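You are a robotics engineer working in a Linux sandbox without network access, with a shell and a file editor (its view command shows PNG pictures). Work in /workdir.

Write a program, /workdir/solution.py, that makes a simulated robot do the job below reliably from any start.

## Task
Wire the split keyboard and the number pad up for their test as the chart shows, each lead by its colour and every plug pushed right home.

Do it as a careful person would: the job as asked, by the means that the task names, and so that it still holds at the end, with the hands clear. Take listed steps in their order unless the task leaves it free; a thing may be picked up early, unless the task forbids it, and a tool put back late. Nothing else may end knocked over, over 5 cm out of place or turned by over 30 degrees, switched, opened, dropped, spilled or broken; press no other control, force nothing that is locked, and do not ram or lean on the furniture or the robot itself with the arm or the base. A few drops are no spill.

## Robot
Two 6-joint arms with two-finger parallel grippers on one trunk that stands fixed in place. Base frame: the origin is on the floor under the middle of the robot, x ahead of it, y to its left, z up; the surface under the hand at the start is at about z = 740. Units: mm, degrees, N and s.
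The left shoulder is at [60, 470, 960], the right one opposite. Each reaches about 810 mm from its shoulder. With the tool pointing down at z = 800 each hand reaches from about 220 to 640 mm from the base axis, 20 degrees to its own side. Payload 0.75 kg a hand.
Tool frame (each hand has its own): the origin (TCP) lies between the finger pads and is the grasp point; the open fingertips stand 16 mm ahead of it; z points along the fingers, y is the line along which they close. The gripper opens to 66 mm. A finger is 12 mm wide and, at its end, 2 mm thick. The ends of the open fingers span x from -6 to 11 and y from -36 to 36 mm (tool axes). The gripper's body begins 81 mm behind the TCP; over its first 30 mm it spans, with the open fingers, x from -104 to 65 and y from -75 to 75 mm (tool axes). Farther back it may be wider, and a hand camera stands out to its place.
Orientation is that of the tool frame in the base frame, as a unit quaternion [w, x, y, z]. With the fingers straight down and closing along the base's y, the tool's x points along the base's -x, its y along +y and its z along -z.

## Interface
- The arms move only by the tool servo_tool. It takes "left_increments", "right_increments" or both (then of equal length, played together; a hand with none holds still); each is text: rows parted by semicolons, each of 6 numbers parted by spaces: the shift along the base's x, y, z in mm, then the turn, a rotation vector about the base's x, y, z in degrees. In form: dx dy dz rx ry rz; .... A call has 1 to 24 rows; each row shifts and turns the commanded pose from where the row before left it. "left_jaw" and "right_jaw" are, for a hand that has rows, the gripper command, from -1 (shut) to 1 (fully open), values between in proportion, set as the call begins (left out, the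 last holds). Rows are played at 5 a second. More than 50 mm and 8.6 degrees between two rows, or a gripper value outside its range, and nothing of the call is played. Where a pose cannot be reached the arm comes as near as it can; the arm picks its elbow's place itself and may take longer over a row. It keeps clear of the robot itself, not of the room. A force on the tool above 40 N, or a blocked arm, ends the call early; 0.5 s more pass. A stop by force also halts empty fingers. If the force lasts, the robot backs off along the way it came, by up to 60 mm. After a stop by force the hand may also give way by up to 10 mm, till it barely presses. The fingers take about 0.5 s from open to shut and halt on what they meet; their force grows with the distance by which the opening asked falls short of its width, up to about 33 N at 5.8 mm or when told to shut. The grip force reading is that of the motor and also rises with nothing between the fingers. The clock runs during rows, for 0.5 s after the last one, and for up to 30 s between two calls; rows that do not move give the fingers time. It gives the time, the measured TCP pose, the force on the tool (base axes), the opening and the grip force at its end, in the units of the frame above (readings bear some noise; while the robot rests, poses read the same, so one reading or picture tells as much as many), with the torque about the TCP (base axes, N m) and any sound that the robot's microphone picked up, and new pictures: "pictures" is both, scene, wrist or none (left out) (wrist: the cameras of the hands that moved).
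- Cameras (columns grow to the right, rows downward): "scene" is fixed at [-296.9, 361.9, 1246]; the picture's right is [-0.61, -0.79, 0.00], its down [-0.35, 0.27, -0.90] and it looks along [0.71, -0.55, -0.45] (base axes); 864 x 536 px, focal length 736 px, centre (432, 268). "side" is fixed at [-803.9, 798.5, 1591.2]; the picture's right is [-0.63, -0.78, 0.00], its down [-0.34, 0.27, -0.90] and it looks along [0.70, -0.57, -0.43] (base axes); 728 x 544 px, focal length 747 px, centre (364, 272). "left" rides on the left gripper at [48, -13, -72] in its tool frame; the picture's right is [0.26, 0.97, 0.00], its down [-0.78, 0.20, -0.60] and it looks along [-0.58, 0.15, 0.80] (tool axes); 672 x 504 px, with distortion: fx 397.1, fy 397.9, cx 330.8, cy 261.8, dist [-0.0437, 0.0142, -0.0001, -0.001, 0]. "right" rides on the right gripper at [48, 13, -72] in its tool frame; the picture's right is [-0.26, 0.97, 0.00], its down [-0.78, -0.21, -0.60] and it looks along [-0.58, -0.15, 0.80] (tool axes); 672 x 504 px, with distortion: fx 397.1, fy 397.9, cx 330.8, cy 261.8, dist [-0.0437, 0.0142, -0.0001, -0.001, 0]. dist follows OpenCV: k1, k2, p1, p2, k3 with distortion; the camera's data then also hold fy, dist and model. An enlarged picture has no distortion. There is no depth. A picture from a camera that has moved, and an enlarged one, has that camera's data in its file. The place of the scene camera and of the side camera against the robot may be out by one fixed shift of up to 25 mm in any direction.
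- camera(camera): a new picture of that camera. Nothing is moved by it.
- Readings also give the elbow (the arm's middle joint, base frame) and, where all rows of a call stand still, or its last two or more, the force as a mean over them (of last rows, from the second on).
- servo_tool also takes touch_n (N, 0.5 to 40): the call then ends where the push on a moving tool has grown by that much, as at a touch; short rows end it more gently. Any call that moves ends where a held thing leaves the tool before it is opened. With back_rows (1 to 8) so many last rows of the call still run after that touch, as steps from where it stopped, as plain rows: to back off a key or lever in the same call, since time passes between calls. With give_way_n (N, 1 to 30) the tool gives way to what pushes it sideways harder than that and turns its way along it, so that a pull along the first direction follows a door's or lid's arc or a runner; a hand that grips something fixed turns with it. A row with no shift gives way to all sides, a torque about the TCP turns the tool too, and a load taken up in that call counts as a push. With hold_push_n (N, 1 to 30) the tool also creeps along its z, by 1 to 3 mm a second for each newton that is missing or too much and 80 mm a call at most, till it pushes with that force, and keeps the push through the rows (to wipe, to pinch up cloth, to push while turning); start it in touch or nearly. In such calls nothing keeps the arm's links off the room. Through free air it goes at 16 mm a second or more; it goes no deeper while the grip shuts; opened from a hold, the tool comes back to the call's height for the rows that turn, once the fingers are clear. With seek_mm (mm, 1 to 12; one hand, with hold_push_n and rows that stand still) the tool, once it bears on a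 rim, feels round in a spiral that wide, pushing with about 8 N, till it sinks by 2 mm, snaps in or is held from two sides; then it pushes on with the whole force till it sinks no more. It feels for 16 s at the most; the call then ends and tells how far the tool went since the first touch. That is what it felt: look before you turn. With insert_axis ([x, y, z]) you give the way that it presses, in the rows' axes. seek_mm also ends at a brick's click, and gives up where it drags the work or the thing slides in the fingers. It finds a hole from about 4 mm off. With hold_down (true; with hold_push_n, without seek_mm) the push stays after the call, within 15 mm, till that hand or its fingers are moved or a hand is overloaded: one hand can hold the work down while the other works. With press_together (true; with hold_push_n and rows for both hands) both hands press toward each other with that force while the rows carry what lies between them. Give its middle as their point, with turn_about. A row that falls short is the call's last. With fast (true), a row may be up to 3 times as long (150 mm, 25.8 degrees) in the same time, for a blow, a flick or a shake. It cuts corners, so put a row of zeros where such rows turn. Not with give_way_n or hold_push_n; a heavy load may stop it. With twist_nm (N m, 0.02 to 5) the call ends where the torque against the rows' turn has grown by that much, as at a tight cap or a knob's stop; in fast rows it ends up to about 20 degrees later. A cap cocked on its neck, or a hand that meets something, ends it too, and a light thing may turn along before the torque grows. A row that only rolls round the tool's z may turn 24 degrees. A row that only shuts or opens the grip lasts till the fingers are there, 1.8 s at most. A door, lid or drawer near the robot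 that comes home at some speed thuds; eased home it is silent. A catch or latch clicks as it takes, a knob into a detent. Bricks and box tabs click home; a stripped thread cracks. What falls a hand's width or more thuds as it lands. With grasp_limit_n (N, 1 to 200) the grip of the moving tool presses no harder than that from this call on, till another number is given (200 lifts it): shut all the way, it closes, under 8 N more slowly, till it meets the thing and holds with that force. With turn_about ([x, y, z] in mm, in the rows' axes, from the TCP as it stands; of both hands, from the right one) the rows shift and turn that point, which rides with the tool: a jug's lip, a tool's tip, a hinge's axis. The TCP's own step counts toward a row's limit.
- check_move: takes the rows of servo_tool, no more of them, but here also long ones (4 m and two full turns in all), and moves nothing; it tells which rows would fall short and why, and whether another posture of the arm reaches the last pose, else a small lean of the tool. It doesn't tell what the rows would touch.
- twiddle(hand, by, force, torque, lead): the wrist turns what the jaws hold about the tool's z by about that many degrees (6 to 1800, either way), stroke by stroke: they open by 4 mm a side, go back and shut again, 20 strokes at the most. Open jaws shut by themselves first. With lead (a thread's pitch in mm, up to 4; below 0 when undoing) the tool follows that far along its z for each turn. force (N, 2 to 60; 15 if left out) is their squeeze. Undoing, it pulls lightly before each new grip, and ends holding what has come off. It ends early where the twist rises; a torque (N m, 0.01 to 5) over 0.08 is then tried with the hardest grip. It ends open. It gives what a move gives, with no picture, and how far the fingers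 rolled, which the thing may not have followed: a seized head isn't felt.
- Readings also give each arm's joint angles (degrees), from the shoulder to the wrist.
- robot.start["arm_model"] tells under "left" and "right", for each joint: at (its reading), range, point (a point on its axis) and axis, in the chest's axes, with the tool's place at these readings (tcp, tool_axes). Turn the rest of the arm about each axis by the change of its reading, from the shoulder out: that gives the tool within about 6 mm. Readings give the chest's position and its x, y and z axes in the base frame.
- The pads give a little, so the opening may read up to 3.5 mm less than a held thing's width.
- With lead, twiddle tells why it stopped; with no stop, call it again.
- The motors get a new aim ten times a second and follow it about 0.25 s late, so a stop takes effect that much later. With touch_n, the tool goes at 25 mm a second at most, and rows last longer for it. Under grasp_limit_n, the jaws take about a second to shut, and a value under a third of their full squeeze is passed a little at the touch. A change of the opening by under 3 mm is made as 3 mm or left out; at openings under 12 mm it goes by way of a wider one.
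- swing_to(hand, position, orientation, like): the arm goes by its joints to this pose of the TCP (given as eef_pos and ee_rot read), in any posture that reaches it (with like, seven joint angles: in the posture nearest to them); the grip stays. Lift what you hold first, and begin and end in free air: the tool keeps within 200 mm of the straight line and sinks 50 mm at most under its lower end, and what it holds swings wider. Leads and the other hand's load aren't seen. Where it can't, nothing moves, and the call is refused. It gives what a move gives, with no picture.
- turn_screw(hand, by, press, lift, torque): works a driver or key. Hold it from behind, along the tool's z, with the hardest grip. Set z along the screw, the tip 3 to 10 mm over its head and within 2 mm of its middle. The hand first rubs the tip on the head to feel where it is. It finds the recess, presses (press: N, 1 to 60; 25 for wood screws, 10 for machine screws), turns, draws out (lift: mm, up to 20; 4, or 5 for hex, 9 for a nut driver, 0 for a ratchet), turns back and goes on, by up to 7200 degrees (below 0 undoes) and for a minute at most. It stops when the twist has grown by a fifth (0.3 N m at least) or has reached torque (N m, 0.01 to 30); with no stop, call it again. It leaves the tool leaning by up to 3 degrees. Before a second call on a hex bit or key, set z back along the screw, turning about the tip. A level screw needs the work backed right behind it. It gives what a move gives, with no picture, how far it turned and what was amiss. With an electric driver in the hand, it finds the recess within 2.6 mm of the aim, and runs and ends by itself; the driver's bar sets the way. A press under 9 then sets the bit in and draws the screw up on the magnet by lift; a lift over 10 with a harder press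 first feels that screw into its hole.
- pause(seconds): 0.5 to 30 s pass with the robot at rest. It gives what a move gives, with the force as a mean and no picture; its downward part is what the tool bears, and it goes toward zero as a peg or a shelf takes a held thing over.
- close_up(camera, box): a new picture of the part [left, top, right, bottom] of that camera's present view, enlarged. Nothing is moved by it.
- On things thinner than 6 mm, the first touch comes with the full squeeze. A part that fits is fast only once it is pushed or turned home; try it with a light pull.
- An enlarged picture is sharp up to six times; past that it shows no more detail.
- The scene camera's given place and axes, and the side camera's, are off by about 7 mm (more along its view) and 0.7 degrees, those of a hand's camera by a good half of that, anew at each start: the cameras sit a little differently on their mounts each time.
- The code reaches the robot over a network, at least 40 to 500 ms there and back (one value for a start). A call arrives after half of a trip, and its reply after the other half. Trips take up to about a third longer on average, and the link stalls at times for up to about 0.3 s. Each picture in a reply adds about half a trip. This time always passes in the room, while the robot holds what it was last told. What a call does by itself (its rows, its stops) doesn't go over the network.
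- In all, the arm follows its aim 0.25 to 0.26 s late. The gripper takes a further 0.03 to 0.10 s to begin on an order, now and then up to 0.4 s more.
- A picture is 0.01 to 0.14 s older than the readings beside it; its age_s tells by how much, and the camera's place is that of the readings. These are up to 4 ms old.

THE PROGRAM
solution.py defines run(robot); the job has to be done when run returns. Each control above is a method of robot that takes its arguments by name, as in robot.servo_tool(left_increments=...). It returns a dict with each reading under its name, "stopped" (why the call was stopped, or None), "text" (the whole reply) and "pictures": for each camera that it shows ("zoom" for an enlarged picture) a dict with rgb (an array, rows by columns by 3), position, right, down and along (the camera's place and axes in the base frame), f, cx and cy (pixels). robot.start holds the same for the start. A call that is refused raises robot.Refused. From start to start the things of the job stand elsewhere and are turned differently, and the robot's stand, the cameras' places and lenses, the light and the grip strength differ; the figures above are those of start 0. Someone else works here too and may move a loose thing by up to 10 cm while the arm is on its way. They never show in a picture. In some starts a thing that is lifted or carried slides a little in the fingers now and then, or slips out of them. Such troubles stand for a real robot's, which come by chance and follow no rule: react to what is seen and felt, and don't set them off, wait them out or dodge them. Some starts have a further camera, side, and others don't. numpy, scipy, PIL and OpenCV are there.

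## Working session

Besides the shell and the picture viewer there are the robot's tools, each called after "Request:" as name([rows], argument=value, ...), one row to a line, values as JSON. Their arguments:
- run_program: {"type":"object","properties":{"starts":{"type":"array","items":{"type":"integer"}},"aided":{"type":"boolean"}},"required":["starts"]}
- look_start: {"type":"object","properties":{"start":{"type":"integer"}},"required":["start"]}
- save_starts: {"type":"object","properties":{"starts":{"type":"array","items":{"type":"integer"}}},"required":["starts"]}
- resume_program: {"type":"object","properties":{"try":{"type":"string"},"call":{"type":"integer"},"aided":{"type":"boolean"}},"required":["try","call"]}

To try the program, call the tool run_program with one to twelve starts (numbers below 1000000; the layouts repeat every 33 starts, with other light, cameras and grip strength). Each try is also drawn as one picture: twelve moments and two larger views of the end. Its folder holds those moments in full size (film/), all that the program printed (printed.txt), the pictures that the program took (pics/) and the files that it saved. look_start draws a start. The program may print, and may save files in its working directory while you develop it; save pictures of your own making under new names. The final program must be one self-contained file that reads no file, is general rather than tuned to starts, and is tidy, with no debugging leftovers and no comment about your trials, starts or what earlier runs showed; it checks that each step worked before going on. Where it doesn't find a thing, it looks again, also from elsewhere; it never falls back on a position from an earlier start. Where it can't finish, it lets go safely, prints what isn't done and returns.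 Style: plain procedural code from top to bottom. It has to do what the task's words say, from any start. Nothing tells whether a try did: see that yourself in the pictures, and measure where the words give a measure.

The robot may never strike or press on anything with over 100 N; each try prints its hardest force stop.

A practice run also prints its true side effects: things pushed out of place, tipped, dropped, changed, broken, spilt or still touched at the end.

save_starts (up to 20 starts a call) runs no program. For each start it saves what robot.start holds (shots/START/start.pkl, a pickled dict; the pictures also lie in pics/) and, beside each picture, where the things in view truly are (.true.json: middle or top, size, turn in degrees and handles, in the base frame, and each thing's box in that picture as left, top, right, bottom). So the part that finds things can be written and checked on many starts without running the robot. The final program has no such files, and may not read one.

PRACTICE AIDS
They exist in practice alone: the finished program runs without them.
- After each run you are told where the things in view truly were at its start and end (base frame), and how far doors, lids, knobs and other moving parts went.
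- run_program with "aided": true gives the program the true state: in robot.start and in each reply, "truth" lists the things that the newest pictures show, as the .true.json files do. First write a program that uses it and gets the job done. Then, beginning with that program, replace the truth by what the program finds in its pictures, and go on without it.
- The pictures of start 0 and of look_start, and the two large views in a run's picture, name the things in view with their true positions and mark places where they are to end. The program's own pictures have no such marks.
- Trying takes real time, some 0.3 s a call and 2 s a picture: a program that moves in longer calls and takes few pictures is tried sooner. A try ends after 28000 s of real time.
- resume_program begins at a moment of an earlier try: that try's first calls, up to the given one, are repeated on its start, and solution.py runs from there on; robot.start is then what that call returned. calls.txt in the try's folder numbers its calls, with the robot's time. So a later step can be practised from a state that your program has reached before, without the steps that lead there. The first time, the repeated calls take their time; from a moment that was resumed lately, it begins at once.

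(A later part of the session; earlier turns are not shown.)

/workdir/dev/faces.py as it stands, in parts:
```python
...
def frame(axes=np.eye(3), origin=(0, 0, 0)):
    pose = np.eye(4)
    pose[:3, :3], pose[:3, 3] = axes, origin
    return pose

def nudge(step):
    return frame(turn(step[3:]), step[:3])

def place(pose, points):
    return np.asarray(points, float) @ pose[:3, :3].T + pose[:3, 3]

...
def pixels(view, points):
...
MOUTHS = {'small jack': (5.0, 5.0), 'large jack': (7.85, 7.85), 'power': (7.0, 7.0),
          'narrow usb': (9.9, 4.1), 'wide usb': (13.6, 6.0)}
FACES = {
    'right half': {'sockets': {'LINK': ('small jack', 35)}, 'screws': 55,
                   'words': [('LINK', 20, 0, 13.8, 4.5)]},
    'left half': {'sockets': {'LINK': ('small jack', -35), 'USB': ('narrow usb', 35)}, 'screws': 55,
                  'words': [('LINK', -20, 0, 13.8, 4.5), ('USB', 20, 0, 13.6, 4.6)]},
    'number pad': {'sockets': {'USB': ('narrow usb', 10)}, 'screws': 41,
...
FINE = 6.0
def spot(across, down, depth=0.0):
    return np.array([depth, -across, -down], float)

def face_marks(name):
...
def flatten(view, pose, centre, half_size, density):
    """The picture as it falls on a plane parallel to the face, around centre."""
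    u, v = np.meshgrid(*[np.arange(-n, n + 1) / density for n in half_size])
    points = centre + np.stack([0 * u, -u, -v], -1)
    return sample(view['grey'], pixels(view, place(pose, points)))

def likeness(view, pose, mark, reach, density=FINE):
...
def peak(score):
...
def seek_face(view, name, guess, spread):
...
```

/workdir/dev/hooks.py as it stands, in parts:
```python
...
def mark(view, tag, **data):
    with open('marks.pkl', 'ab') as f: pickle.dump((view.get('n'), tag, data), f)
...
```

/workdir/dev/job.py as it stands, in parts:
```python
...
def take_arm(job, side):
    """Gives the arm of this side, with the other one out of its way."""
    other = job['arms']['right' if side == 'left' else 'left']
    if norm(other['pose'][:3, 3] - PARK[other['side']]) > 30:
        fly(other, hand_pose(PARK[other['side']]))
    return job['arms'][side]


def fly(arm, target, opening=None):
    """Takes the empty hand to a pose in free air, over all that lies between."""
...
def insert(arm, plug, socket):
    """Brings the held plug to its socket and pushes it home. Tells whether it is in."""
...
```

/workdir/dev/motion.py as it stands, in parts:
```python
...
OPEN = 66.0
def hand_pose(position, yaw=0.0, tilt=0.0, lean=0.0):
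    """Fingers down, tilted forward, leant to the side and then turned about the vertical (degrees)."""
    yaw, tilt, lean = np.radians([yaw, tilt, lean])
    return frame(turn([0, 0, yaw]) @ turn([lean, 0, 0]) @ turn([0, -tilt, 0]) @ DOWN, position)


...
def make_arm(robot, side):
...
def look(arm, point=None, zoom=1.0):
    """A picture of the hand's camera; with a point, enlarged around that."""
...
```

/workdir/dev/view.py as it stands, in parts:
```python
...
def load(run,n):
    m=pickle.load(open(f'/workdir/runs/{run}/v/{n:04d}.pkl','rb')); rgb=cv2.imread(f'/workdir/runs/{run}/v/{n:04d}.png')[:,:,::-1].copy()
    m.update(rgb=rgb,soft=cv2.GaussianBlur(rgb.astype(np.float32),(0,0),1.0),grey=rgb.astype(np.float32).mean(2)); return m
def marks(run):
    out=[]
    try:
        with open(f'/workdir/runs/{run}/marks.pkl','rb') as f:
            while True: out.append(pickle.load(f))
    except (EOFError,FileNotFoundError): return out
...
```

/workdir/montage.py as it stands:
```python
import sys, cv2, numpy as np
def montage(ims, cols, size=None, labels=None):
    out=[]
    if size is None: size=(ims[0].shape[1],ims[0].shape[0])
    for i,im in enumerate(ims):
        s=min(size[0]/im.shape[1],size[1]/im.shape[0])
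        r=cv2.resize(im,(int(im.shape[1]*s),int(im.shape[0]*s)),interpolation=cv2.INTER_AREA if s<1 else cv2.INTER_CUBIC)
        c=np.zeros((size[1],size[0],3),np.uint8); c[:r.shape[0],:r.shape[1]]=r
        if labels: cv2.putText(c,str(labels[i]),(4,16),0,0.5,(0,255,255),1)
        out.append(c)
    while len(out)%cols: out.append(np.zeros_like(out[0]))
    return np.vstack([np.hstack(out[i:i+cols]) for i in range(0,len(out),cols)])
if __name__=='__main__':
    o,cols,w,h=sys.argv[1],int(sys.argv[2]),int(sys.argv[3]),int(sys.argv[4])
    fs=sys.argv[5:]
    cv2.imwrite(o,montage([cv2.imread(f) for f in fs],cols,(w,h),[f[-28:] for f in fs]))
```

```bash
cd /workdir; for s in 19 26 0; do echo == $s; grep -E "^(mount|tester|pushed|PLUG|RAKE|relocate|HOME|SEEN HOME|CHECK|gripped)" runs/013_start$s/out.txt | cut -c1-120 | awk '{print}' | head -48; done
```

```text
== 19
mount left [-1.53  2.35 -4.07 -0.35 -0.02  0.14] 0.98
mount right [ 3.41 -3.74  6.51  0.07  0.13 -0.25] 0.99
tester [ 485.2  -232.27  776.54   -1.27   -1.05    0.5 ] 0.66
pushed number pad -2.35
pushed left half 1.69
pushed right half 2.70
CHECKPOINT 41 yellow
PLUG yellow wide usb [366.4  -51.06 746.53   2.93  -1.87 -93.89] 0.87 tester right 20 row 466.86
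relocate left 20 0 [357.04 -51.06 746.53   0.     0.   -45.  ]
gripped 15.10 [-17.4    2.78  20.42   0.05  18.51   0.32]
PLUG yellow wide usb [357.03 -57.99 746.71  -1.91   0.97 -51.08] 0.88 tester right 20 row 467.25
gripped 14.80 [-11.27  -0.61  17.4    0.38  18.5   -0.04]
PLUG yellow wide usb [ 369.25 -170.53  745.71   -0.6     2.55  -12.24] 0.85 tester right 20 row 473.53
gripped 15.00 [-12.88  -0.81  19.62  -2.11  21.48   0.72]
HOME yellow tester PAD 5
SEEN HOME [-2.2   0.83  2.36]
PLUG yellow narrow usb [328.11 117.75 739.74   2.84   2.01  81.75] 0.84 number pad right 20 row 464.09
gripped 13.90 [-11.88  -1.53  19.25  -1.09  20.5    0.08]
HOME yellow number pad USB 0
SEEN HOME [6.77 2.47 0.75]
CHECKPOINT 274 blue
PLUG blue wide usb [ 309.6  -207.51  746.48   -0.1     0.06  -86.99] 0.91 tester right 20 row 475.94
gripped 15.00 [-12.48   0.11  18.67   0.79  20.26  -0.47]
HOME blue tester KEYS 1
SEEN HOME [-2.09  0.54  2.59]
PLUG blue narrow usb [271.8  215.78 740.49   1.67   2.22  92.66] 0.87 left half left 20 row 452.74
gripped 13.80 [-10.51   0.51  23.     2.7   20.67  -0.7 ]
HOME blue left half USB 0
SEEN HOME [2.69 0.28 1.07]
CHECKPOINT 362 red
PLUG red small jack [433.56 291.56 739.8   -1.27   3.28  88.76] 0.89 right half left 20 row 450.83
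RAKE
PLUG red small jack [337.53 289.21 741.19  -1.06   2.85 109.21] 0.90 right half left 20 row 450.83
gripped 9.50 [-10.8   -1.22  21.22  -1.84  21.32   0.04]
HOME red right half LINK 0
SEEN HOME [17.01  4.65  1.44]
PLUG red small jack [411.49 -26.63 747.73  -0.48  -2.11 -40.53] 0.89 left half left 20 row 466.68
gripped 9.50 [-10.42   1.36  19.75   1.6   20.84  -0.53]
HOME red left half LINK 0
SEEN HOME [-0.09  0.11  1.69]
CHECKPOINT 450 white
PLUG white large jack [ 440.94 -449.61  751.89    0.65   -0.39  -90.38] 0.70 microphone right 20 row 477.52
RAKE
PLUG white large jack [ 363.92 -444.22  751.53    0.04    0.34 -111.84] 0.73 microphone right 20 row 477.64
gripped 13.60 [-15.26   1.03  18.22  -1.31  19.68   0.69]
HOME white microphone OUT 3
SEEN HOME [-5.46  0.87  4.95]
PLUG white large jack [ 381.74 -142.98  747.54   -2.86    2.46   71.93] 0.68 tester right 20 row 471.43
== 26
mount left [ 6.17  1.24  8.43 -0.19  0.05  0.13] 0.98
mount right [ 3.92 -3.27 -5.21  0.11 -0.01  0.03] 0.99
tester [ 473.84 -226.41  767.75    1.      1.97    1.16] 0.61
pushed number pad 0.31
pushed left half 1.35
pushed right half 1.38
CHECKPOINT 39 yellow
PLUG yellow wide usb [ 296.73 -115.24  743.93   -3.43    1.23  -98.03] 0.83 tester right 20 row 471.91
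gripped 14.80 [-11.33  -1.08  23.33  -3.17  19.53   1.25]
PLUG yellow wide usb [ 365.46 -176.47  740.9    -3.82    4.96  -17.68] 0.71 tester right 20 row 473.16
gripped 14.80 [-11.     0.04  20.22  -0.84  24.7    0.46]
PLUG yellow wide usb [ 363.74 -161.87  742.79   -0.54    4.25   -4.21] 0.89 tester right 20 row 472.87
gripped 14.80 [-12.97   0.35  20.59  -0.07  23.76   0.49]
PLUG yellow wide usb [ 361.84 -166.1   741.14   -3.86    4.15   -7.93] 0.69 tester right 20 row 472.95
gripped 14.80 [-10.79  -0.3   20.63  -0.42  24.36   0.19]
PLUG yellow wide usb [ 365.19 -161.61  742.2    -1.75    4.09   -3.02] 0.85 tester right 20 row 472.86
gripped 14.80 [-13.17   0.21  23.26  -0.33  23.64   0.49]
PLUG yellow wide usb [ 363.97 -162.35  742.3    -1.29    4.19   -2.81] 0.87 tester right 20 row 472.88
gripped 14.80 [-10.19  -0.47  20.89  -0.52  24.18   0.19]
PLUG yellow wide usb [ 365.15 -163.82  742.89   -0.87    4.06   -3.74] 0.88 tester right 20 row 472.91
gripped 14.80 [-11.96   0.81  20.29   0.22  23.71   0.39]
PLUG yellow wide usb [ 360.13 -157.82  741.82   -3.01    2.82    0.36] 0.77 tester right 20 row 472.78
gripped 14.80 [-9.97 -2.09 19.35 -0.48 23.72 -0.03]
PLUG yellow wide usb [ 364.75 -161.18  742.42   -1.11    4.     -2.25] 0.88 tester right 20 row 472.85
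gripped 14.80 [-10.29   0.49  19.9   -0.26  24.4    0.9 ]
PLUG yellow wide usb [ 361.06 -158.5   741.23   -4.75    2.78   -0.67] 0.68 tester right 20 row 472.80
gripped 14.80 [-11.21   0.39  20.74  -0.57  23.53   0.54]
CHECKPOINT 958 blue
PLUG blue wide usb [ 280.15 -338.52  742.78   -0.82    2.22  -97.46] 0.83 tester right 20 row 474.04
gripped 14.80 [-11.44   0.48  23.83  -2.83  20.73   0.86]
HOME blue tester KEYS 5
SEEN HOME [-3.35  0.89  3.31]
PLUG blue narrow usb [366.72 140.59 751.28  -9.94  11.39  73.28] 0.54 left half left 20 row 459.18
gripped 14.80 [-10.16   3.66  27.57   2.65  22.65  -0.09]
PLUG blue narrow usb [387.47  75.07 737.45  -1.8    6.08   1.89] 0.92 left half left 20 row 463.41
gripped 13.90 [-10.83   0.29  22.06  -1.65  26.6    0.69]
HOME blue left half USB 1
SEEN HOME [ 2.9  -0.2   0.19]
CHECKPOINT 1115 red
PLUG red small jack [423.67 189.81 738.85  -1.77   3.23  35.46] 0.88 right half left 20 row 451.25
RAKE
PLUG red small jack [362.3  248.92 738.62  -0.45   3.46  71.5 ] 0.89 right half left 20 row 445.28
gripped 9.60 [-12.2   -0.54  21.66   1.    23.13  -0.16]
HOME red right half LINK 2
SEEN HOME [23.13  4.15 -1.05]
CHECKPOINT 1202 white
PLUG white large jack [ 380.17 -132.91  752.14    0.29   -1.47   94.35] 0.82 tester right 20 row 472.17
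gripped 13.70 [-11.66   2.6   16.59   4.86  19.44  -0.6 ]
== 0
mount left [ 1.55  1.46  0.77  0.    0.06 -0.27] 0.99
mount right [ 3.36 -0.13  2.72 -0.25  0.09 -0.16] 0.98
tester [ 480.72 -293.16  774.82    0.76   -0.91   -4.27] 0.78
pushed number pad -2.43
pushed left half -2.82
pushed right half -3.95
CHECKPOINT 45 yellow
PLUG yellow wide usb [ 353.88 -115.89  745.24    1.92   -0.01  -81.51] 0.86 tester right 20 row 472.09
gripped 15.00 [-11.87  -1.93  22.13   1.43  20.61  -0.35]
HOME yellow tester PAD 2
SEEN HOME [-2.94  0.56  3.48]
PLUG yellow narrow usb [301.94  66.58 743.43   0.15  -3.87 101.82] 0.85 number pad right 20 row 462.93
gripped 13.80 [-11.35  -0.88  25.02  -1.06  17.66  -0.32]
PLUG yellow narrow usb [ 370.63 -124.33  745.09    0.1    -2.25   -8.7 ] 0.91 number pad right 20 row 471.98
gripped 13.90 [-11.73  -0.79  22.02  -1.07  17.84  -0.08]
PLUG yellow narrow usb [ 371.23 -122.96  745.12   -0.31   -1.88   -8.13] 0.92 number pad right 20 row 472.00
gripped 14.10 [-14.1   -0.87  21.05  -0.24  17.34   0.01]
PLUG yellow narrow usb [ 368.97 -120.12  744.99   -0.65   -2.07   -8.08] 0.91 number pad right 20 row 472.04
gripped 13.90 [-12.63   0.08  21.27   0.06  17.74   0.62]
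PLUG yellow narrow usb [ 371.22 -121.76  744.89   -0.24   -2.06   -6.9 ] 0.92 number pad right 20 row 472.01
gripped 13.90 [-13.72  -1.47  22.16  -1.87  16.58   0.58]
PLUG yellow narrow usb [ 367.62 -123.02  744.76   -0.27   -2.16   -7.78] 0.92 number pad right 20 row 472.00
gripped 13.90 [-11.38   0.3   20.67  -0.23  17.64  -0.45]
PLUG yellow narrow usb [ 371.81 -121.46  745.1    -0.27   -2.3    -7.56] 0.91 number pad right 20 row 472.02
gripped 14.10 [-12.3   -2.58  21.01  -1.86  17.     0.5 ]
PLUG yellow narrow usb [ 368.04 -127.08  745.26    0.12   -1.85   -8.94] 0.92 number pad right 20 row 471.94
gripped 13.90 [-12.08  -0.47  21.03  -0.97  17.09   0.69]
PLUG yellow narrow usb [ 371.53 -123.41  741.79   -0.42   14.28   -8.02] 0.74 number pad right 20 row 471.99
gripped 13.80 [-11.99  -1.7   22.28  -2.16  17.25  -0.05]
CHECKPOINT 1000 blue
PLUG blue wide usb [ 271.02 -336.02  745.07    1.97    0.37  -95.69] 0.90 tester right 20 row 474.73
gripped 14.90 [-13.01   0.82  21.26   1.97  20.77   0.27]
PLUG blue wide usb [ 373.42 -264.12  744.48    0.69    1.96   -7.76] 0.81 tester right 20 row 473.74
gripped 15.00 [-10.49  -0.76  21.52   0.07  23.54  -0.18]
PLUG blue wide usb [ 371.56 -267.12  745.29    1.06    3.31  -10.89] 0.82 tester right 20 row 473.77
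gripped 14.90 [-9.99 -1.18 20.82  0.08 23.03  0.56]
PLUG blue wide usb [ 369.74 -267.69  745.57    1.18    3.57  -12.38] 0.82 tester right 20 row 473.77
gripped 14.70 [-12.23   0.7   20.59   0.73  22.38   0.46]
HOME blue tester KEYS 7
SEEN HOME [-2.42  0.88  3.  ]
PLUG blue narrow usb [280.47 169.4  743.74   2.38  -4.95  93.03] 0.86 left half left 20 row 447.24
gripped 14.10 [-11.37   0.04  18.9   -2.    18.21   0.52]
PLUG blue narrow usb [365.61  -6.45 744.91  -0.88  -2.47  -2.41] 0.90 left half left 20 row 472.98
gripped 13.90 [-10.47   3.8   20.09   1.66  17.41  -0.5 ]
PLUG blue narrow usb [363.43  -7.44 744.7   -0.63  -2.32  -4.18] 0.91 left half left 20 row 472.98
gripped 13.90 [-12.85  -0.34  18.68   1.24  17.45   0.24]
PLUG blue narrow usb [367.6   -8.09 740.36  -0.34  13.03  -4.14] 0.74 left half left 20 row 472.97
gripped 13.80 [-11.43   0.18  18.23   0.69  17.33  -0.27]
```

```bash
cd /workdir; grep -B7 "^pushed" runs/013_start19/out.txt | cut -c1-150 | head -24; sed -n '/CHECKPOINT 41/,/CHECKPOINT 274/p' runs/013_start19/out.txt | grep -E "^(ready|STROKE|SEEN|push|HOME)" | cut -c1-100 | paste -sd' ' | sed 's/ready/\nready/g' | cut -c1-330
```

```text
survey tester [ 476.39 -229.76  776.74   -1.13   -1.48    0.39] 0.55 11
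    #18 r 10 at [403.7 -42.9 846.1] aim [ 0.11 -0.41 -3.28] F [0. 0. 3.] w 66.00 {'right_jaw': 1.0} t22/28
survey number pad [468.19 -46.84 782.43  -0.82  -1.63  -0.29] 0.79 6
    #20 r 3 at [450.2 -51.6 795. ] aim [2.62 3.9  3.89] F [-6. -9.  3.] w 44.00 {'right_jaw': 0.33333333333333326} t24/30
    #21 r 2 at [443.4 -46.6 794.4] aim [ 2.4   8.44 18.58] F [-0. -1. -6.] w 44.00 {'right_jaw': 0.33333333333333326} t25/31
    #22 r 5 at [457.2 -46.7 796.7] aim [6.12 1.31 5.01] F [ -8. -10.   3.] w 44.00  t27/32
    #23 r 3 at [457.3 -43.7 794.5] aim [13.98 -1.79  7.24] F [-12. -11.   2.] w 44.00  t28/33
pushed number pad -2.35
--
    #25 r 13 at [ 276.8 -468.6 1008.2] aim [-0.   -1.46 -2.76] F [ 2.  2. -0.] w 44.00  t33/37
    #26 l 10 at [404.1  85.4 834.5] aim [ 1.89 -0.16 -5.72] F [ 1. -0.  3.] w 66.00 {'left_jaw': 1.0} t35/38
survey left half [466.85  79.69 775.26  -0.5    2.24  -0.25] 0.69 7
    #28 l 3 at [447.9  85.8 789.5] aim [ 5.24 -5.41 -0.97] F [-6.  8.  3.] w 44.00 {'left_jaw': 0.33333333333333326} t37/41
    #29 l 2 at [445.1  79.8 790.8] aim [ 1.89 -6.41 -1.27] F [-1.  2.  2.] w 44.00 {'left_jaw': 0.33333333333333326} t38/42
    #30 l 4 at [457.   80.2 790.3] aim [ 6.45 -2.96 -1.49] F [-6.  9.  2.] w 44.00  t40/43
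    #31 l 3 at [460.   77.6 787.6] aim [11.37 -0.2   1.16] F [-10.   9.   3.] w 44.00  t41/44
pushed left half 1.69
--
survey right half [451.03 214.31 777.06  -0.66   1.55   1.47] 0.90 6
    #35 l 2 at [387.  211.7 850.7] aim [ 2.39 -1.68  1.18] F [ 6. -5. -4.] w 66.00 {'left_jaw': 1.0} t46/49
survey right half [450.04 214.86 776.55  -0.48   1.81   1.54] 0.77 5
    #37 l 3 at [427.8 216.7 791.6] aim [ 5.91 -3.5  -4.53] F [-6.  4.  4.] w 44.00 {'left_jaw': 0.33333333333333326} t48/51
    #38 l 2 at [426.3 214.2 791.6] aim [ 3.85 -5.39 -4.57] F [-5.  5.  3.] w 44.00 {'left_jaw': 0.33333333333333326} t49/52
    #39 l 4 at [440.8 213.7 791.3] aim [ 6.27 -1.62 -4.48] F [-6.  5.  2.] w 44.00  t50/52

ready [-0.84  0.08 -0.64] STROKE wide usb 0 1.00 [-1.73  1.46  1.21] SEEN [-2.55  1.69  2.36] 
ready [-0.95  0.4  -0.48] STROKE wide usb 1 2.73 [0.45 1.24 0.68] SEEN [-2.86  2.08  2.58] 
ready [0.84 0.32 0.11] STROKE wide usb 2 2.27 [-0.17  1.44  0.56] SEEN [-2.9   1.97  2.32] 
ready [-0.67 -0.13 -0.09] STROKE wide usb 3 2.45 [-0.06  1.65 -0.23] SEEN [-3.1   2.39  1.59] 
ready [-1.07  0.78  0.21] STROKE wide usb 4 2.51 [-0.74  1.84 -0.88] SEEN [-3.14  2.52  1.2 ] 
ready [0.26 0.06 0.49] STROKE wide usb 5 3.25 [ 0.65  1.23 -0.23] SEEN [-3.14  2.48  2.33] 
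ready [0.65 0.1  0.07] STROKE wide usb 6 2.60 [-0.29  1.32  0.57] SEEN [-2.95  1.98  2.4 ] 
ready [0.51 0.07 0.53] STROKE wide usb 7 2.89 [0.19 1.54 0.23] SEEN [-3.13  2.17  2.41] 
ready [ 0.02 -0.56  0.07] STROKE wide usb 0 1.00 [-1.71  1.47  1.2 ] SEEN [-2.72  1.51  2.12] 
ready [0.46 0.3  0.03] STROKE wide usb 1 2.71 [-0.73  2.29 -1.21] SEEN [-3.53  3.13  0.61] 
ready [ 0.04 -0.03  0.51] STROKE wide usb 2 3.44 [0.63 0.69 0.38] SEEN [-3.18  1.59  2.5 ] 
ready [-0.13  0.51  0.13] STROKE wide usb 3 2.81 [-0.4  1.9  0.8] SEEN [-3.19  2.34  2.57] 
ready [ 0.45 -0.98  0.38] STROKE wide usb 4 3.22 [-0.36  1.24 -0.02] SEEN [-3.46  2.    2.16] 
ready [ 0.03 -0.32  0.12] STROKE wide usb 5 3.57 [1.02 0.82 0.02] SEEN [-2.45  1.63  2.33] push 0 [ 1.32  0.83 -0.35] 0 push 7 [ 4.43  0.19 -0.18] 0 push 7 [ 9.1   0.09 -0.19] 1 push 14 [ 9.52  0.08 -0.37] 1 push 21 [ 9.55  0.19 -0.32] 1 push 28 [ 9.65  0.38 -0.41] 1 HOME yellow tester PAD 5 SEEN HOME [-2.2   0.83  2.36] 
ready [ 0.73 -0.46 -0.19] STROKE narrow usb 0 1.00 [ 1.68 -0.19 -0.79] SEEN [ 0.54 -0.01 -0.11] push 0 [ 2.77  2.88 -0.12] 0 push 7 [8.53 1.3  0.31] 0 push 14 [13.31  0.5  -0.24] 1 push 21 [14.33  2.56 -0.52] 1 push 28 [14.18  2.33 -0.33] 1 HOME yellow number pad USB 0 SEEN HOME [6.77 2.47 0.75]
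```

```bash
cd /workdir; f(){ grep -vE "^    #|^(ready|SEEN|push|face|held|eased|down)" | cut -c1-130; }; echo 19; sed -n '/CHECKPOINT 450/,$p' runs/013_start19/out.txt | sed -n '/HOME white/,$p' | f | head -24; echo; sed -n '/CHECKPOINT.*black/,$p' runs/013_start19/out.txt | f | head -34;  echo 26; sed -n '/HOME red/,/CHECKPOINT/p' runs/013_start26/out.txt | f | head -30
```

```text
19
HOME white microphone OUT 3
overview 275.69 -290 [array([ 510., -424.,    0.])]
overview 275.69 -110 [array([ 394.79, -144.84,   70.  ])]
   candidate large jack [ 381.89 -142.66  746.2    -1.72    4.71   71.92] 0.63
   candidate large jack [ 373.37 -169.36  748.78   -5.54   -2.35 -107.35] 0.48
   candidate large jack [ 381.74 -142.98  747.54   -2.86    2.46   71.93] 0.68
   candidate large jack [ 372.93 -169.85  750.09   -4.08   -3.21 -108.  ] 0.53
PLUG white large jack [ 381.74 -142.98  747.54   -2.86    2.46   71.93] 0.68 tester right 20 row 471.43
   candidate large jack [ 378.49 -139.8   747.38   -1.87    1.58   72.16] 0.72
   candidate large jack [ 369.96 -166.36  748.33   -0.56   -2.93 -107.68] 0.52
gripped 1.50 [-1.36  3.39 27.24  0.17 24.12 -0.56]
overview 275.69 -290 [array([ 510., -424.,    0.])]
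overview 275.69 -110 []
overview 195.69 -290 [array([ 510., -424.,    0.])]
overview 275.69 -470 [array([ 496., -402.,    0.])]
overview 195.69 -110 [array([ 398.79, -144.84,   70.  ])]
overview 275.69 70 [array([517.79, -30.43, -10.  ])]
   candidate large jack [ 487.28  -14.4   753.11    0.59   -3.46 -176.34] 0.15
   candidate large jack [515.4  -12.1  753.4   -2.81  -3.7    6.78] 0.13
overview 275.69 -600 []
overview 195.69 -470 []
overview 275.69 230 []
overview 195.69 70 []
overview 195.69 -600 []

CHECKPOINT 580 black
survey tester [ 475.28 -226.9   775.74   -1.25   -0.76    0.75] 0.36 6
survey tester [ 480.3  -228.63  774.05   -1.64   -1.08   -0.1 ] 0.42 9
survey tester [ 475.26 -226.9   775.59   -1.      0.04    0.92] 0.41 7
survey supply [ 481.82 -496.67  769.25    0.98    4.71    3.25] 0.55 7
overview 275.26 -290 [array([ 213.57, -391.79, -100.  ]), array([ 356.43, -214.21,   80.  ])]
   candidate power [ 353.56 -202.64  739.49    1.62   -3.7    75.46] 0.68
   candidate power [ 346.5  -229.77  737.55    3.85    3.23 -104.56] 0.59
   candidate power [ 353.19 -203.91  741.64   -0.93   -2.86   75.36] 0.81
   candidate power [ 345.82 -231.96  742.86    1.96   -2.23 -104.63] 0.64
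PLUG black power [ 353.19 -203.91  741.64   -0.93   -2.86   75.36] 0.81 tester right 20 row 474.16
   candidate power [ 350.97 -199.81  743.36   -1.41   -5.11   76.32] 0.79
   candidate power [ 344.19 -227.67  742.96    5.14   -2.4  -103.45] 0.65
gripped 10.50 [-9.6   3.71 23.31 -3.33 18.17  0.22]
STROKE power 0 1.00 [-1.5  -0.54 -1.12]
STROKE power 1 2.50 [-0.25  0.31  0.15]
STROKE power 2 2.75 [-0.1   0.3   0.07]
STROKE power 3 2.85 [-0.14 -0.01  0.19]
STROKE power 4 2.99 [-0.37  0.37 -0.24]
STROKE power 5 3.36 [ 0.19 -0.48 -0.33]
STROKE power 6 3.17 [ 0.1   0.12 -1.  ]
STROKE power 7 3.07 [ 0.25 -0.22 -0.44]
overview 275.26 -290 [array([ 372., -306.,    0.])]
   candidate power [ 370.02 -299.18  748.59   -3.79   -5.47    0.5 ] 0.63
   candidate power [ 342.26 -299.49  745.48    9.61   -9.12 -179.19] 0.55
   candidate power [ 368.77 -298.28  751.42    1.42   -4.94    1.02] 0.82
   candidate power [ 340.53 -298.73  749.8     6.01    4.47 -178.76] 0.59
PLUG black power [ 368.77 -298.28  751.42    1.42   -4.94    1.02] 0.82 tester right 20 row 476.70
   candidate power [ 367.93 -294.42  750.75    3.69   -7.13    1.67] 0.83
   candidate power [ 340.51 -295.17  746.65   12.95   -0.8  -177.99] 0.61
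gripped 10.40 [-13.58  -1.01  16.57   3.06  12.77   0.03]
STROKE power 0 1.00 [-1.68  0.5  -0.24]
STROKE power 1 2.68 [ 0.34 -0.11 -0.76]
STROKE power 2 2.34 [ 0.09  0.07 -0.24]
26
HOME red right half LINK 2
CHECKPOINT 1202 white
```

```bash
cd /workdir; cat > dev/experiment.py <<'E'
from job import *
def run(robot):
    robot=Spy(robot)
    arms={s:make_arm(robot,s) for s in ('left','right')}
    job={'arms':arms}
    P={'right half':(449,218,780),'left half':(470,75,780),'number pad':(465,-48,780),'tester':(470,-230,780),'microphone':(470,-397,780),'supply':(470,-495,780)}
    for name,p in P.items():
        p=np.array(p,float); arm=take_arm(job,'left' if p[1]>0 else 'right')
        for tag,off,tilt,yaw in (('A',(-75,0,75),20,0),('B',(-130,0,55),48,0),('C',(-100,-70 if p[1]<0 else 70,70),32,25 if p[1]<0 else -25)):
            fly(arm,hand_pose(p+off,yaw,tilt),OPEN); v=look(arm); mark(v,'calib',name=name,tag_=tag,p=p,zoom=1)
            face,q,found=seek_face(v,name,frame(origin=p),(35,35,25)); say(name,tag,six(face),q)
            mark(v,'face',name=name,pose=face)
            z={'tester':1.5,'microphone':3.5,'supply':3.5}.get(name,2.2)
            v=look(arm,face[:3,3],z); mark(v,'calib',name=name,tag_=tag,p=face,zoom=z)
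            if tag!='C':
                for label,(kind,across) in FACES[name]['sockets'].items():
                    v=look(arm,place(face,spot(across*(0.96 if name=='tester' else 1),-4)),6); mark(v,'calib',name=name,tag_=tag,p=face,zoom=6,label=label)
E
cat > solution.py <<'E'
import sys; sys.path.insert(0,'/workdir/dev')
from experiment import run
E
```

```text
(no output)
```

Request:
run_program(starts=[19], aided=true)

```text
start 19: the program ran to its end; ended at 59 s after 76 calls; force stops 0; side effects: none; picture: runs/014_start19/film.png
truly, at the start (base frame, mm): red test lead middle [439.0, 130.0, 743.0]; red small jack plug middle [441.0, 284.0, 745.0], turned -1.0 degrees; red small jack plug middle [438.0, -24.0, 745.0], turned 180.0 degrees; blue test lead middle [292.0, 52.0, 742.0]; blue narrow usb plug middle [280.0, 292.0, 744.0], turned 3.0 degrees; blue wide usb plug middle [303.0, -189.0, 745.0], turned -177.0 degrees; yellow test lead middle [375.0, 132.0, 743.0]; yellow narrow usb plug middle [387.0, 297.0, 744.0], turned -4.0 degrees; yellow wide usb plug middle [362.0, -34.0, 745.0], turned 176.0 degrees; white test lead middle [438.0, -275.0, 743.0]; white large jack plug middle [441.0, -108.0, 747.0], turned -1.0 degrees; white large jack plug middle [438.0, -442.0, 747.0], turned 180.0 degrees; black test lead middle [303.0, -387.0, 743.0]; black power plug middle [349.0, -217.0, 746.0], turned -15.0 degrees; black power plug middle [257.0, -558.0, 746.0], turned 165.0 degrees; left keyboard half middle [522.0, 75.0, 786.0], turned 90.0 degrees
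truly, at the end (base frame, mm): red test lead middle [439.0, 130.0, 743.0]; red small jack plug middle [441.0, 284.0, 745.0], turned -1.0 degrees; red small jack plug middle [438.0, -24.0, 745.0], turned 180.0 degrees; blue test lead middle [292.0, 52.0, 742.0]; blue narrow usb plug middle [280.0, 292.0, 744.0], turned 3.0 degrees; blue wide usb plug middle [303.0, -189.0, 745.0], turned -177.0 degrees; yellow test lead middle [375.0, 132.0, 743.0]; yellow narrow usb plug middle [387.0, 297.0, 744.0], turned -4.0 degrees; yellow wide usb plug middle [362.0, -34.0, 745.0], turned 176.0 degrees; white test lead middle [438.0, -275.0, 743.0]; white large jack plug middle [441.0, -108.0, 747.0], turned -1.0 degrees; white large jack plug middle [438.0, -442.0, 747.0], turned 180.0 degrees; black test lead middle [303.0, -387.0, 743.0]; black power plug middle [349.0, -217.0, 746.0], turned -15.0 degrees; black power plug middle [257.0, -558.0, 746.0], turned 165.0 degrees; right keyboard half middle [506.0, 211.0, 786.0], turned 91.0 degrees
```

```bash
cd /workdir; grep -v "^    #" runs/014_start19/out.txt; cat > dev/a2.py <<'E'
from view import *
run='014_start19'; ims=[];lab=[]
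for n,t,d in marks(run):
    if t=='calib' and d['zoom']==6:
        v=load(run,n); across=FACES[d['name']]['sockets'][d['label']][1]
        im=flatten(v,d['p'],spot(across,0),(130,90),12); im=np.clip(im/np.percentile(im,90)*200,0,255).astype(np.uint8)
        ims.append(cv2.cvtColor(im,cv2.COLOR_GRAY2BGR)); lab.append(d['name'][:6]+d['label']+d['tag_'])
cv2.imwrite('/workdir/tmp/m.png',montage(ims,5,None,lab))
E
cd tmp; python3 ../dev/a2.py
```

```text
right half A [450.63 213.87 771.28  -1.1    2.1    1.31] 0.79
right half B [455.57 228.34 769.33   1.14   2.03   1.84] 0.66
right half C [459.37 216.51 774.36  -1.37   0.41   0.13] 0.60
left half A [464.05  81.8  771.96  -4.04   4.71  -4.12] 0.68
left half B [470.95  90.11 766.83   1.18   1.02   0.88] 0.56
left half C [471.3   81.61 772.57  -0.47   1.48   0.41] 0.81
number pad A [464.   -50.88 788.78  -0.44  -1.56   0.  ] 0.77
number pad B [462.35 -45.02 790.05   0.22  -3.27  -0.16] 0.64
number pad C [463.61 -50.01 785.97  -0.55  -1.13  -0.37] 0.75
tester A [ 474.34 -233.65  783.59   -0.94   -1.66    0.17] 0.61
tester B [ 473.59 -225.36  786.08    0.23   -1.47    0.89] 0.73
tester C [ 472.94 -229.03  781.87   -0.34   -0.49   -0.21] 0.62
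microphone A [ 475.28 -401.05  780.09   -0.67    1.48    0.57] 0.70
microphone B [ 477.6  -391.45  784.42    0.9     3.01    3.11] 0.83
microphone C [ 477.48 -392.2   783.86   -0.52    3.1    -1.24] 0.84
supply A [ 482.26 -500.66  778.65    1.09    5.18    4.05] 0.67
supply B [ 482.83 -499.31  779.13    1.66    6.28    4.53] 0.52
supply C [ 473.58 -496.25  777.9    -2.96    4.18   -6.66] 0.56
```

View /workdir/tmp/m.png

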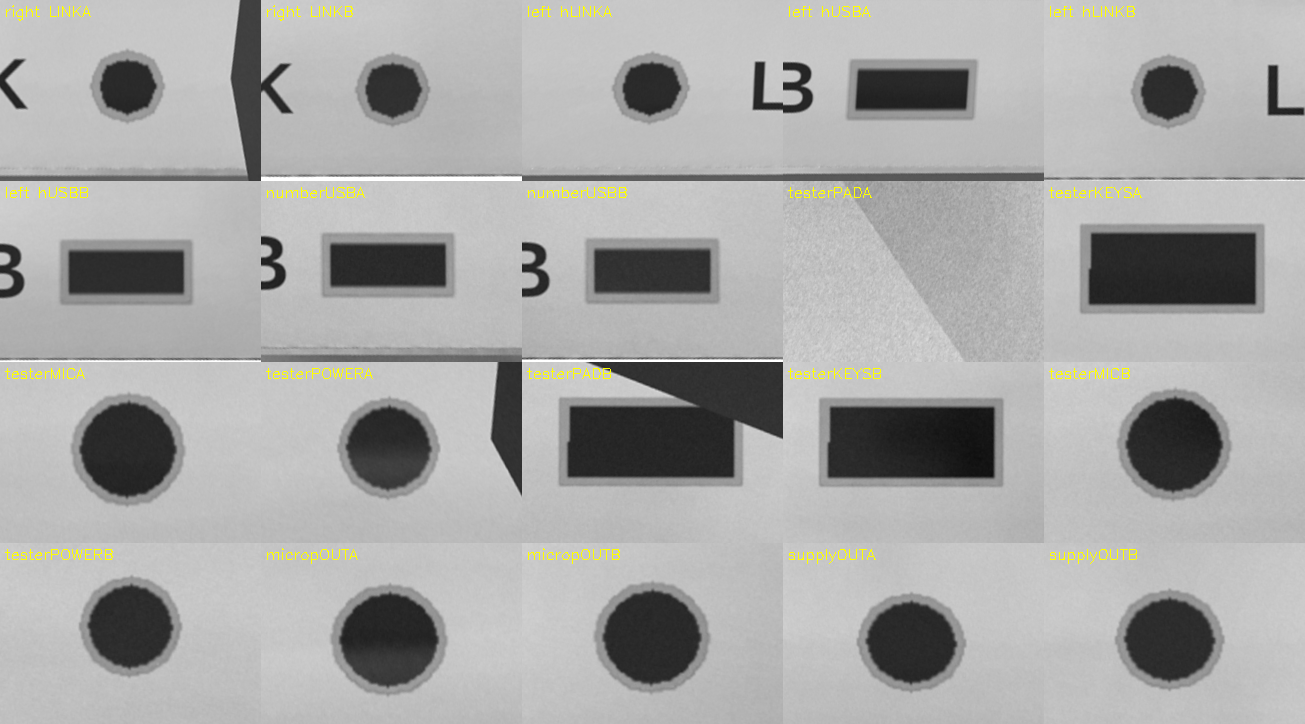

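```bash
cd /workdir; cat > dev/a3.py <<'E'
from view import *
import faces
from scipy.optimize import least_squares
run='014_start19'
for name in ('tester','microphone','supply'):
    f=FACES[name]; k=0.96
    f['sockets']={l:(kind,a*k) for l,(kind,a) in f['sockets'].items()}; f['plate']=tuple(x*k for x in f['plate']); f['words']=[(w[0],)+tuple(x*k for x in w[1:]) for w in f['words']]
for kk in ('large jack','power','wide usb'): MOUTHS[kk]=tuple(x*0.96 for x in MOUTHS[kk])
MOUTHS['small jack']=(4.7,4.7); MOUTHS['narrow usb']=(9.6,3.7)
ims=[]
for name in FACES:
    obs=[];poses={}; M=face_marks(name)
    for n,t,d in marks(run):
        if t!='calib' or d['name']!=name or d['zoom']==6: continue
        v=load(run,n); tag=d['tag_']
        if d['zoom']==1: poses[tag]=seek_face(v,name,frame(origin=d['p']),(35,35,25))[0]; raw=v
        else:
            if tag=='B' and name in('microphone','supply','tester'):
                im=flatten(v,poses[tag],spot(0,6),(400 if name=='tester' else 160,150),4); ims.append(im)
        for m in M:
            sh,sc=peak(likeness(v,poses[tag],m,(3,3)))
            if sc>0.6 and abs(sh).max()<17:
                px=pixels(v,place(poses[tag],m['centre']+spot(*sh/FINE)))
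                obs.append((tag,v,m['kind'],px,1.0 if d['zoom']==1 else 0.6,sc))
    names=[m['kind'] for m in M]; C=np.array([m['centre'] for m in M]); tags=list(poses)
    free=np.ones(C.shape)*3.0
    for i,m in enumerate(M):
        if 'screw' not in m['kind']: free[i,0]=1e-3
        if 'hole' in m['kind']: free[i]=1e-3
    def res(x,full=False):
        P={t:poses[t]@nudge(x[6*i:6*i+6]*[1,1,1,.01,.01,.01]) for i,t in enumerate(tags)}; D=x[6*len(tags):].reshape(-1,3); X=C+D
        r=[(pixels(v,place(P[t],X[names.index(k)]))-px)*w*3 for t,v,k,px,w,sc in obs]
        ex=[]
        cs=[X[i] for i,k in enumerate(names) if 'corner' in k or 'screw' in k]
        ex+=[(cs[0][2]-cs[2][2])*20,(cs[1][2]-cs[3][2])*20,(cs[0][1]-cs[1][1])*20,(cs[2][1]-cs[3][1])*20,(cs[0][0]-cs[2][0])*20,(cs[1][0]-cs[3][0])*20]
        if 'screws' in FACES[name]: ex+=[(cs[0][2]-cs[1][2])*20,(cs[0][1]+cs[2][1])*20]
        if name in('right half','number pad'): ex+=[(abs(cs[0][1])-FACES[name]['screws'])*20]
        if name in('microphone','supply'): ex+=[(cs[1][2]-cs[0][2]-H)*20]
        return (P,X,np.array(r)) if full else np.r_[np.ravel(r),(D/free).ravel(),ex]
    s=least_squares(res,np.zeros(6*len(tags)+C.size),loss='soft_l1'); P,X,r=res(s.x,True)
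    print(name,'rms',np.median(abs(r))/3,[six(P[t]) for t in tags])
    for k,x,c in zip(names,X,C): print('   %-12s across %.2f down %.2f depth %.2f'%(k,-x[1],-x[2],x[0]),(x-c),sum(o[2]==k for o in obs),'%.2f'%np.mean([o[5] for o in obs if o[2]==k] or [0]))
    if name=='tester': H=X[names.index('corner-11')][2]-X[names.index('corner-1-1')][2]
cv2.imwrite('/workdir/tmp/m.png',np.clip(np.hstack(ims)*1.3,0,255))
E
cd tmp; python3 ../dev/a3.py
```

```text
right half rms 0.1616944133979871 [array([450.84, 214.02, 771.19,  -1.28,   2.2 ,   1.28]), array([455.27, 228.2 , 769.29,   0.99,   2.08,   1.83]), array([459.39, 216.65, 774.28,  -1.48,   0.45,   0.19])]
   LINK         across 19.99 down -0.25 depth 0.00 [0.   0.01 0.25] 6 0.89
   hole LINK    across 35.00 down 0.00 depth -0.00 [-0. -0. -0.] 6 0.98
   screw-15     across -54.99 down -11.74 depth 5.03 [ 0.03 -0.01  0.24] 5 0.87
   screw-199    across -54.99 down -11.74 depth 98.97 [-0.03 -0.01  0.24] 1 0.93
   screw15      across 54.98 down -11.74 depth 5.03 [0.03 0.02 0.24] 1 0.62
   screw199     across 54.98 down -11.74 depth 98.97 [-0.03  0.02  0.24] 6 0.79
left half rms 0.1750611974168436 [array([464.64,  81.87, 771.48,  -3.48,   5.28,  -3.76]), array([470.45,  90.44, 766.95,   1.17,   3.06,   0.58]), array([470.41,  82.34, 773.27,  -0.54,   1.94,   0.24])]
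   LINK         across -19.70 down -0.21 depth 0.00 [ 0.   -0.3   0.21] 6 0.90
   USB          across 20.13 down -0.18 depth 0.00 [ 0.   -0.13  0.18] 6 0.91
   hole LINK    across -35.00 down 0.00 depth -0.00 [-0. -0. -0.] 6 0.98
   hole USB     across 35.00 down -0.00 depth 0.00 [ 0. -0.  0.] 6 0.98
   screw-15     across -54.58 down -12.41 depth 3.41 [-1.59 -0.42  0.91] 4 0.89
   screw-199    across -54.58 down -12.41 depth 98.52 [-0.48 -0.42  0.91] 4 0.85
   screw15      across 54.54 down -12.39 depth 3.40 [-1.6   0.46  0.89] 2 0.88
   screw199     across 54.55 down -12.42 depth 98.52 [-0.48  0.45  0.92] 4 0.69
number pad rms 0.2157371386812855 [array([463.77, -50.75, 789.24,  -0.52,  -1.84,  -0.11]), array([461.15, -44.91, 790.18,  -0.39,  -3.23,  -0.15]), array([462.88, -50.25, 786.62,  -0.55,  -1.32,  -0.35])]
   USB          across -5.21 down -0.24 depth 0.00 [0.   0.21 0.24] 6 0.93
   hole USB     across 10.00 down -0.00 depth -0.00 [-0.  0.  0.] 6 0.98
   screw-15     across -41.00 down -11.22 depth 5.42 [ 0.42  0.   -0.28] 4 0.84
   screw-199    across -41.00 down -11.22 depth 98.70 [-0.3   0.   -0.28] 2 0.80
   screw15      across 41.00 down -11.22 depth 5.42 [ 0.42 -0.   -0.28] 5 0.86
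   screw199     across 41.00 down -11.22 depth 98.70 [-0.3  -0.   -0.28] 3 0.89
tester rms 0.16867368478017966 [array([ 468.18, -232.93,  788.82,   -0.68,   -1.24,    0.37]), array([ 464.7 , -225.06,  788.84,    0.43,   -0.89,    1.31]), array([ 465.98, -232.39,  785.73,   -0.24,   -0.13,    0.36])]
   PAD          across -71.81 down -14.98 depth -0.00 [-0.  0.  0.] 0 0.00
   KEYS         across -23.90 down -15.34 depth 0.00 [0.   0.   0.37] 6 0.93
   MIC          across 23.88 down -15.36 depth 0.00 [0.   0.12 0.39] 6 0.92
   POWER        across 71.86 down -15.17 depth 0.00 [0.   0.14 0.2 ] 4 0.88
   KEY          across -50.36 down 24.96 depth -0.00 [-0.   -0.23 -0.2 ] 4 0.73
   MATRIX       across -12.03 down 25.02 depth 0.00 [ 0.    0.42 -0.26] 6 0.73
   TESTER       across 38.45 down 24.96 depth 0.00 [ 0.    0.43 -0.19] 6 0.91
   hole PAD     across -72.00 down 0.00 depth 0.00 [ 0. -0. -0.] 2 0.84
   hole KEYS    across -24.00 down 0.00 depth -0.00 [-0.  0. -0.] 6 0.98
   hole MIC     across 24.00 down 0.00 depth -0.00 [-0.  0. -0.] 6 0.99
   hole POWER   across 72.00 down -0.00 depth -0.00 [-0. -0.  0.] 6 0.99
   corner-1-1   across -93.32 down -24.04 depth 0.00 [ 0.   -0.68  0.7 ] 1 0.72
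   corner-11    across -93.34 down 33.67 depth -0.00 [-0.   -0.66  0.23] 6 0.97
   corner1-1    across 94.15 down -24.04 depth -0.00 [-0.   -0.15  0.7 ] 5 0.91
   corner11     across 94.15 down 33.67 depth 0.00 [ 0.   -0.15  0.23] 6 0.99
microphone rms 0.1386915861070406 [array([ 466.36, -399.58,  787.62,   -0.96,   -0.26,    0.29]), array([ 465.19, -391.21,  787.79,    0.36,   -0.54,    1.21]), array([ 465.19, -393.72,  787.54,    0.13,   -0.31,    0.83])]
   OUT          across 0.07 down -15.23 depth -0.00 [-0.   -0.07  0.26] 6 0.96
   MICROPHONE   across -0.23 down 25.05 depth -0.00 [-0.    0.23 -0.28] 6 0.82
   hole OUT     across 0.00 down 0.00 depth -0.00 [-0. -0. -0.] 6 0.98
   corner-1-1   across -26.03 down -24.04 depth 0.00 [ 0.   -0.77  0.7 ] 6 0.98
   corner-11    across -26.03 down 33.67 depth 0.00 [ 0.   -0.77  0.23] 6 0.97
   corner1-1    across 26.12 down -24.08 depth 0.00 [0.   0.68 0.73] 6 0.99
   corner11     across 26.10 down 33.69 depth -0.00 [-0.    0.7   0.22] 6 0.99
supply rms 0.179140511162052 [array([ 467.7 , -498.86,  788.69,   -0.86,   -0.82,    0.29]), array([ 465.8 , -497.1 ,  787.37,   -0.59,   -0.87,   -0.02]), array([ 463.71, -500.64,  783.2 ,   -0.24,    0.18,    0.37])]
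   OUT          across 0.04 down -15.29 depth 0.00 [ 0.   -0.04  0.32] 6 0.83
   SUPPLY       across -8.04 down 25.23 depth -0.00 [-0.    0.36 -0.46] 6 0.81
   hole OUT     across 0.00 down 0.00 depth -0.00 [-0. -0. -0.] 6 0.97
   corner-1-1   across -28.96 down -24.18 depth -0.00 [-0.   -2.64  0.83] 6 0.99
   corner-11    across -28.98 down 33.54 depth 0.00 [ 0.   -2.62  0.37] 6 0.95
   corner1-1    across 29.08 down -24.21 depth 0.00 [0.   2.52 0.87] 6 0.99
   corner11     across 29.08 down 33.56 depth -0.00 [-0.    2.52  0.35] 6 0.99[ WARN:0@12.421] global loadsave.cpp:1063 imwrite_ Unsupported depth image for selected encoder is fallbacked to CV_8U.
```

View /workdir/tmp/m.png

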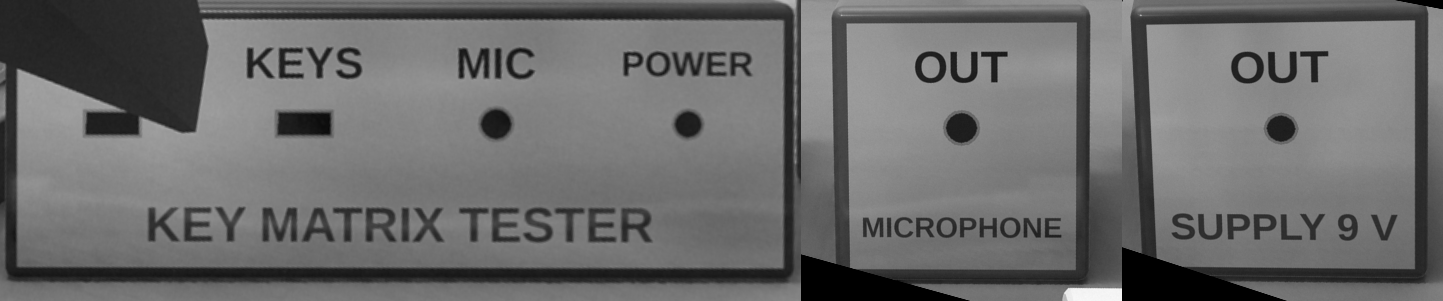

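```bash
cd /workdir; sed -n '/HOME white/,/CHECKPOINT/p' runs/013_start19/out.txt | sed -n '/^PLUG/,/^overview.*-110/p' | grep -v cand | cut -c1-170
```

```text
PLUG white large jack [ 381.74 -142.98  747.54   -2.86    2.46   71.93] 0.68 tester right 20 row 471.43
    #539 r 3 at [ 370.  -172.5  790.1] aim [-5.73  0.29 -3.4 ] F [1. 0. 3.] w 44.50 {'right_jaw': 0.36363636363636354} stops so far: 4, the hardest at 40 N t657/853
    #541 r 2 at [ 374.2 -158.7  775.1] aim [-2.32  5.44 -0.59] F [-5. -5.  4.] w 27.50 {'right_jaw': -0.15666666666666673} stops so far: 4, the hardest at 40 N t658/857
    #542 r 4 at [ 376.7 -154.2  765.2] aim [-5.96  2.41 -8.01] F [-7. -7. 12.] w 26.20  stops so far: 4, the hardest at 40 N t660/860
down [-6.2  -2.71 -5.12  0.62 -1.22 -0.13]
    #543 r 2 at [ 376.  -152.9  767.7] aim [0.16 2.37 5.97] F [ 3.  2. -5.] w 27.50  stops so far: 4, the hardest at 40 N t661/863
eased [-8.02 -1.64 -7.12  0.27 -1.26 -0.65]
    #544 r 4 at [ 378.  -151.6  772.2] aim [-1.84  1.07  1.47] F [3. 2. 0.] w 1.50 {'right_jaw': -1.0} stops so far: 4, the hardest at 40 N t663/868
gripped 1.50 [-1.36  3.39 27.24  0.17 24.12 -0.56]
    #545 r 2 at [ 377.1 -150.7  772.2] aim [-0.82  1.83  2.97] F [ 1.  1. -2.] w 1.50  stops so far: 4, the hardest at 40 N t664/871
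    #546 r 2 at [ 377.1 -151.5  772. ] aim [-0.82  2.63  3.17] F [ 1.  0. -2.] w 26.50 {'right_jaw': -0.186969696969697} stops so far: 4, the hardest at 40 N t665/873
    #547 r 6 at [ 372.7 -171.6  847.8] aim [-1.66 -0.89  4.41] F [ 6.  5. -4.] w 26.50  stops so far: 4, the hardest at 40 N t667/876
    #548 r 15 at [ 281.  -291.6 1003.6] aim [-4.42 -2.06 -1.43] F [ 3.  4. -1.] w 65.60 {'right_jaw': 1.0} stops so far: 4, the hardest at 40 N t671/877
overview 275.69 -290 [array([ 510., -424.,    0.])]
    #550 r 6 at [ 276.9 -109.1  993.8] aim [-5.1   1.8   1.95] F [-4. -9. -2.] w 65.60 {'right_jaw': 1.0} stops so far: 4, the hardest at 40 N t673/879
overview 275.69 -110 []
```

```bash
cd /workdir; python3 dev/view.py 013_19:537,540,549,551 2 560
```

```text
(no output)
```

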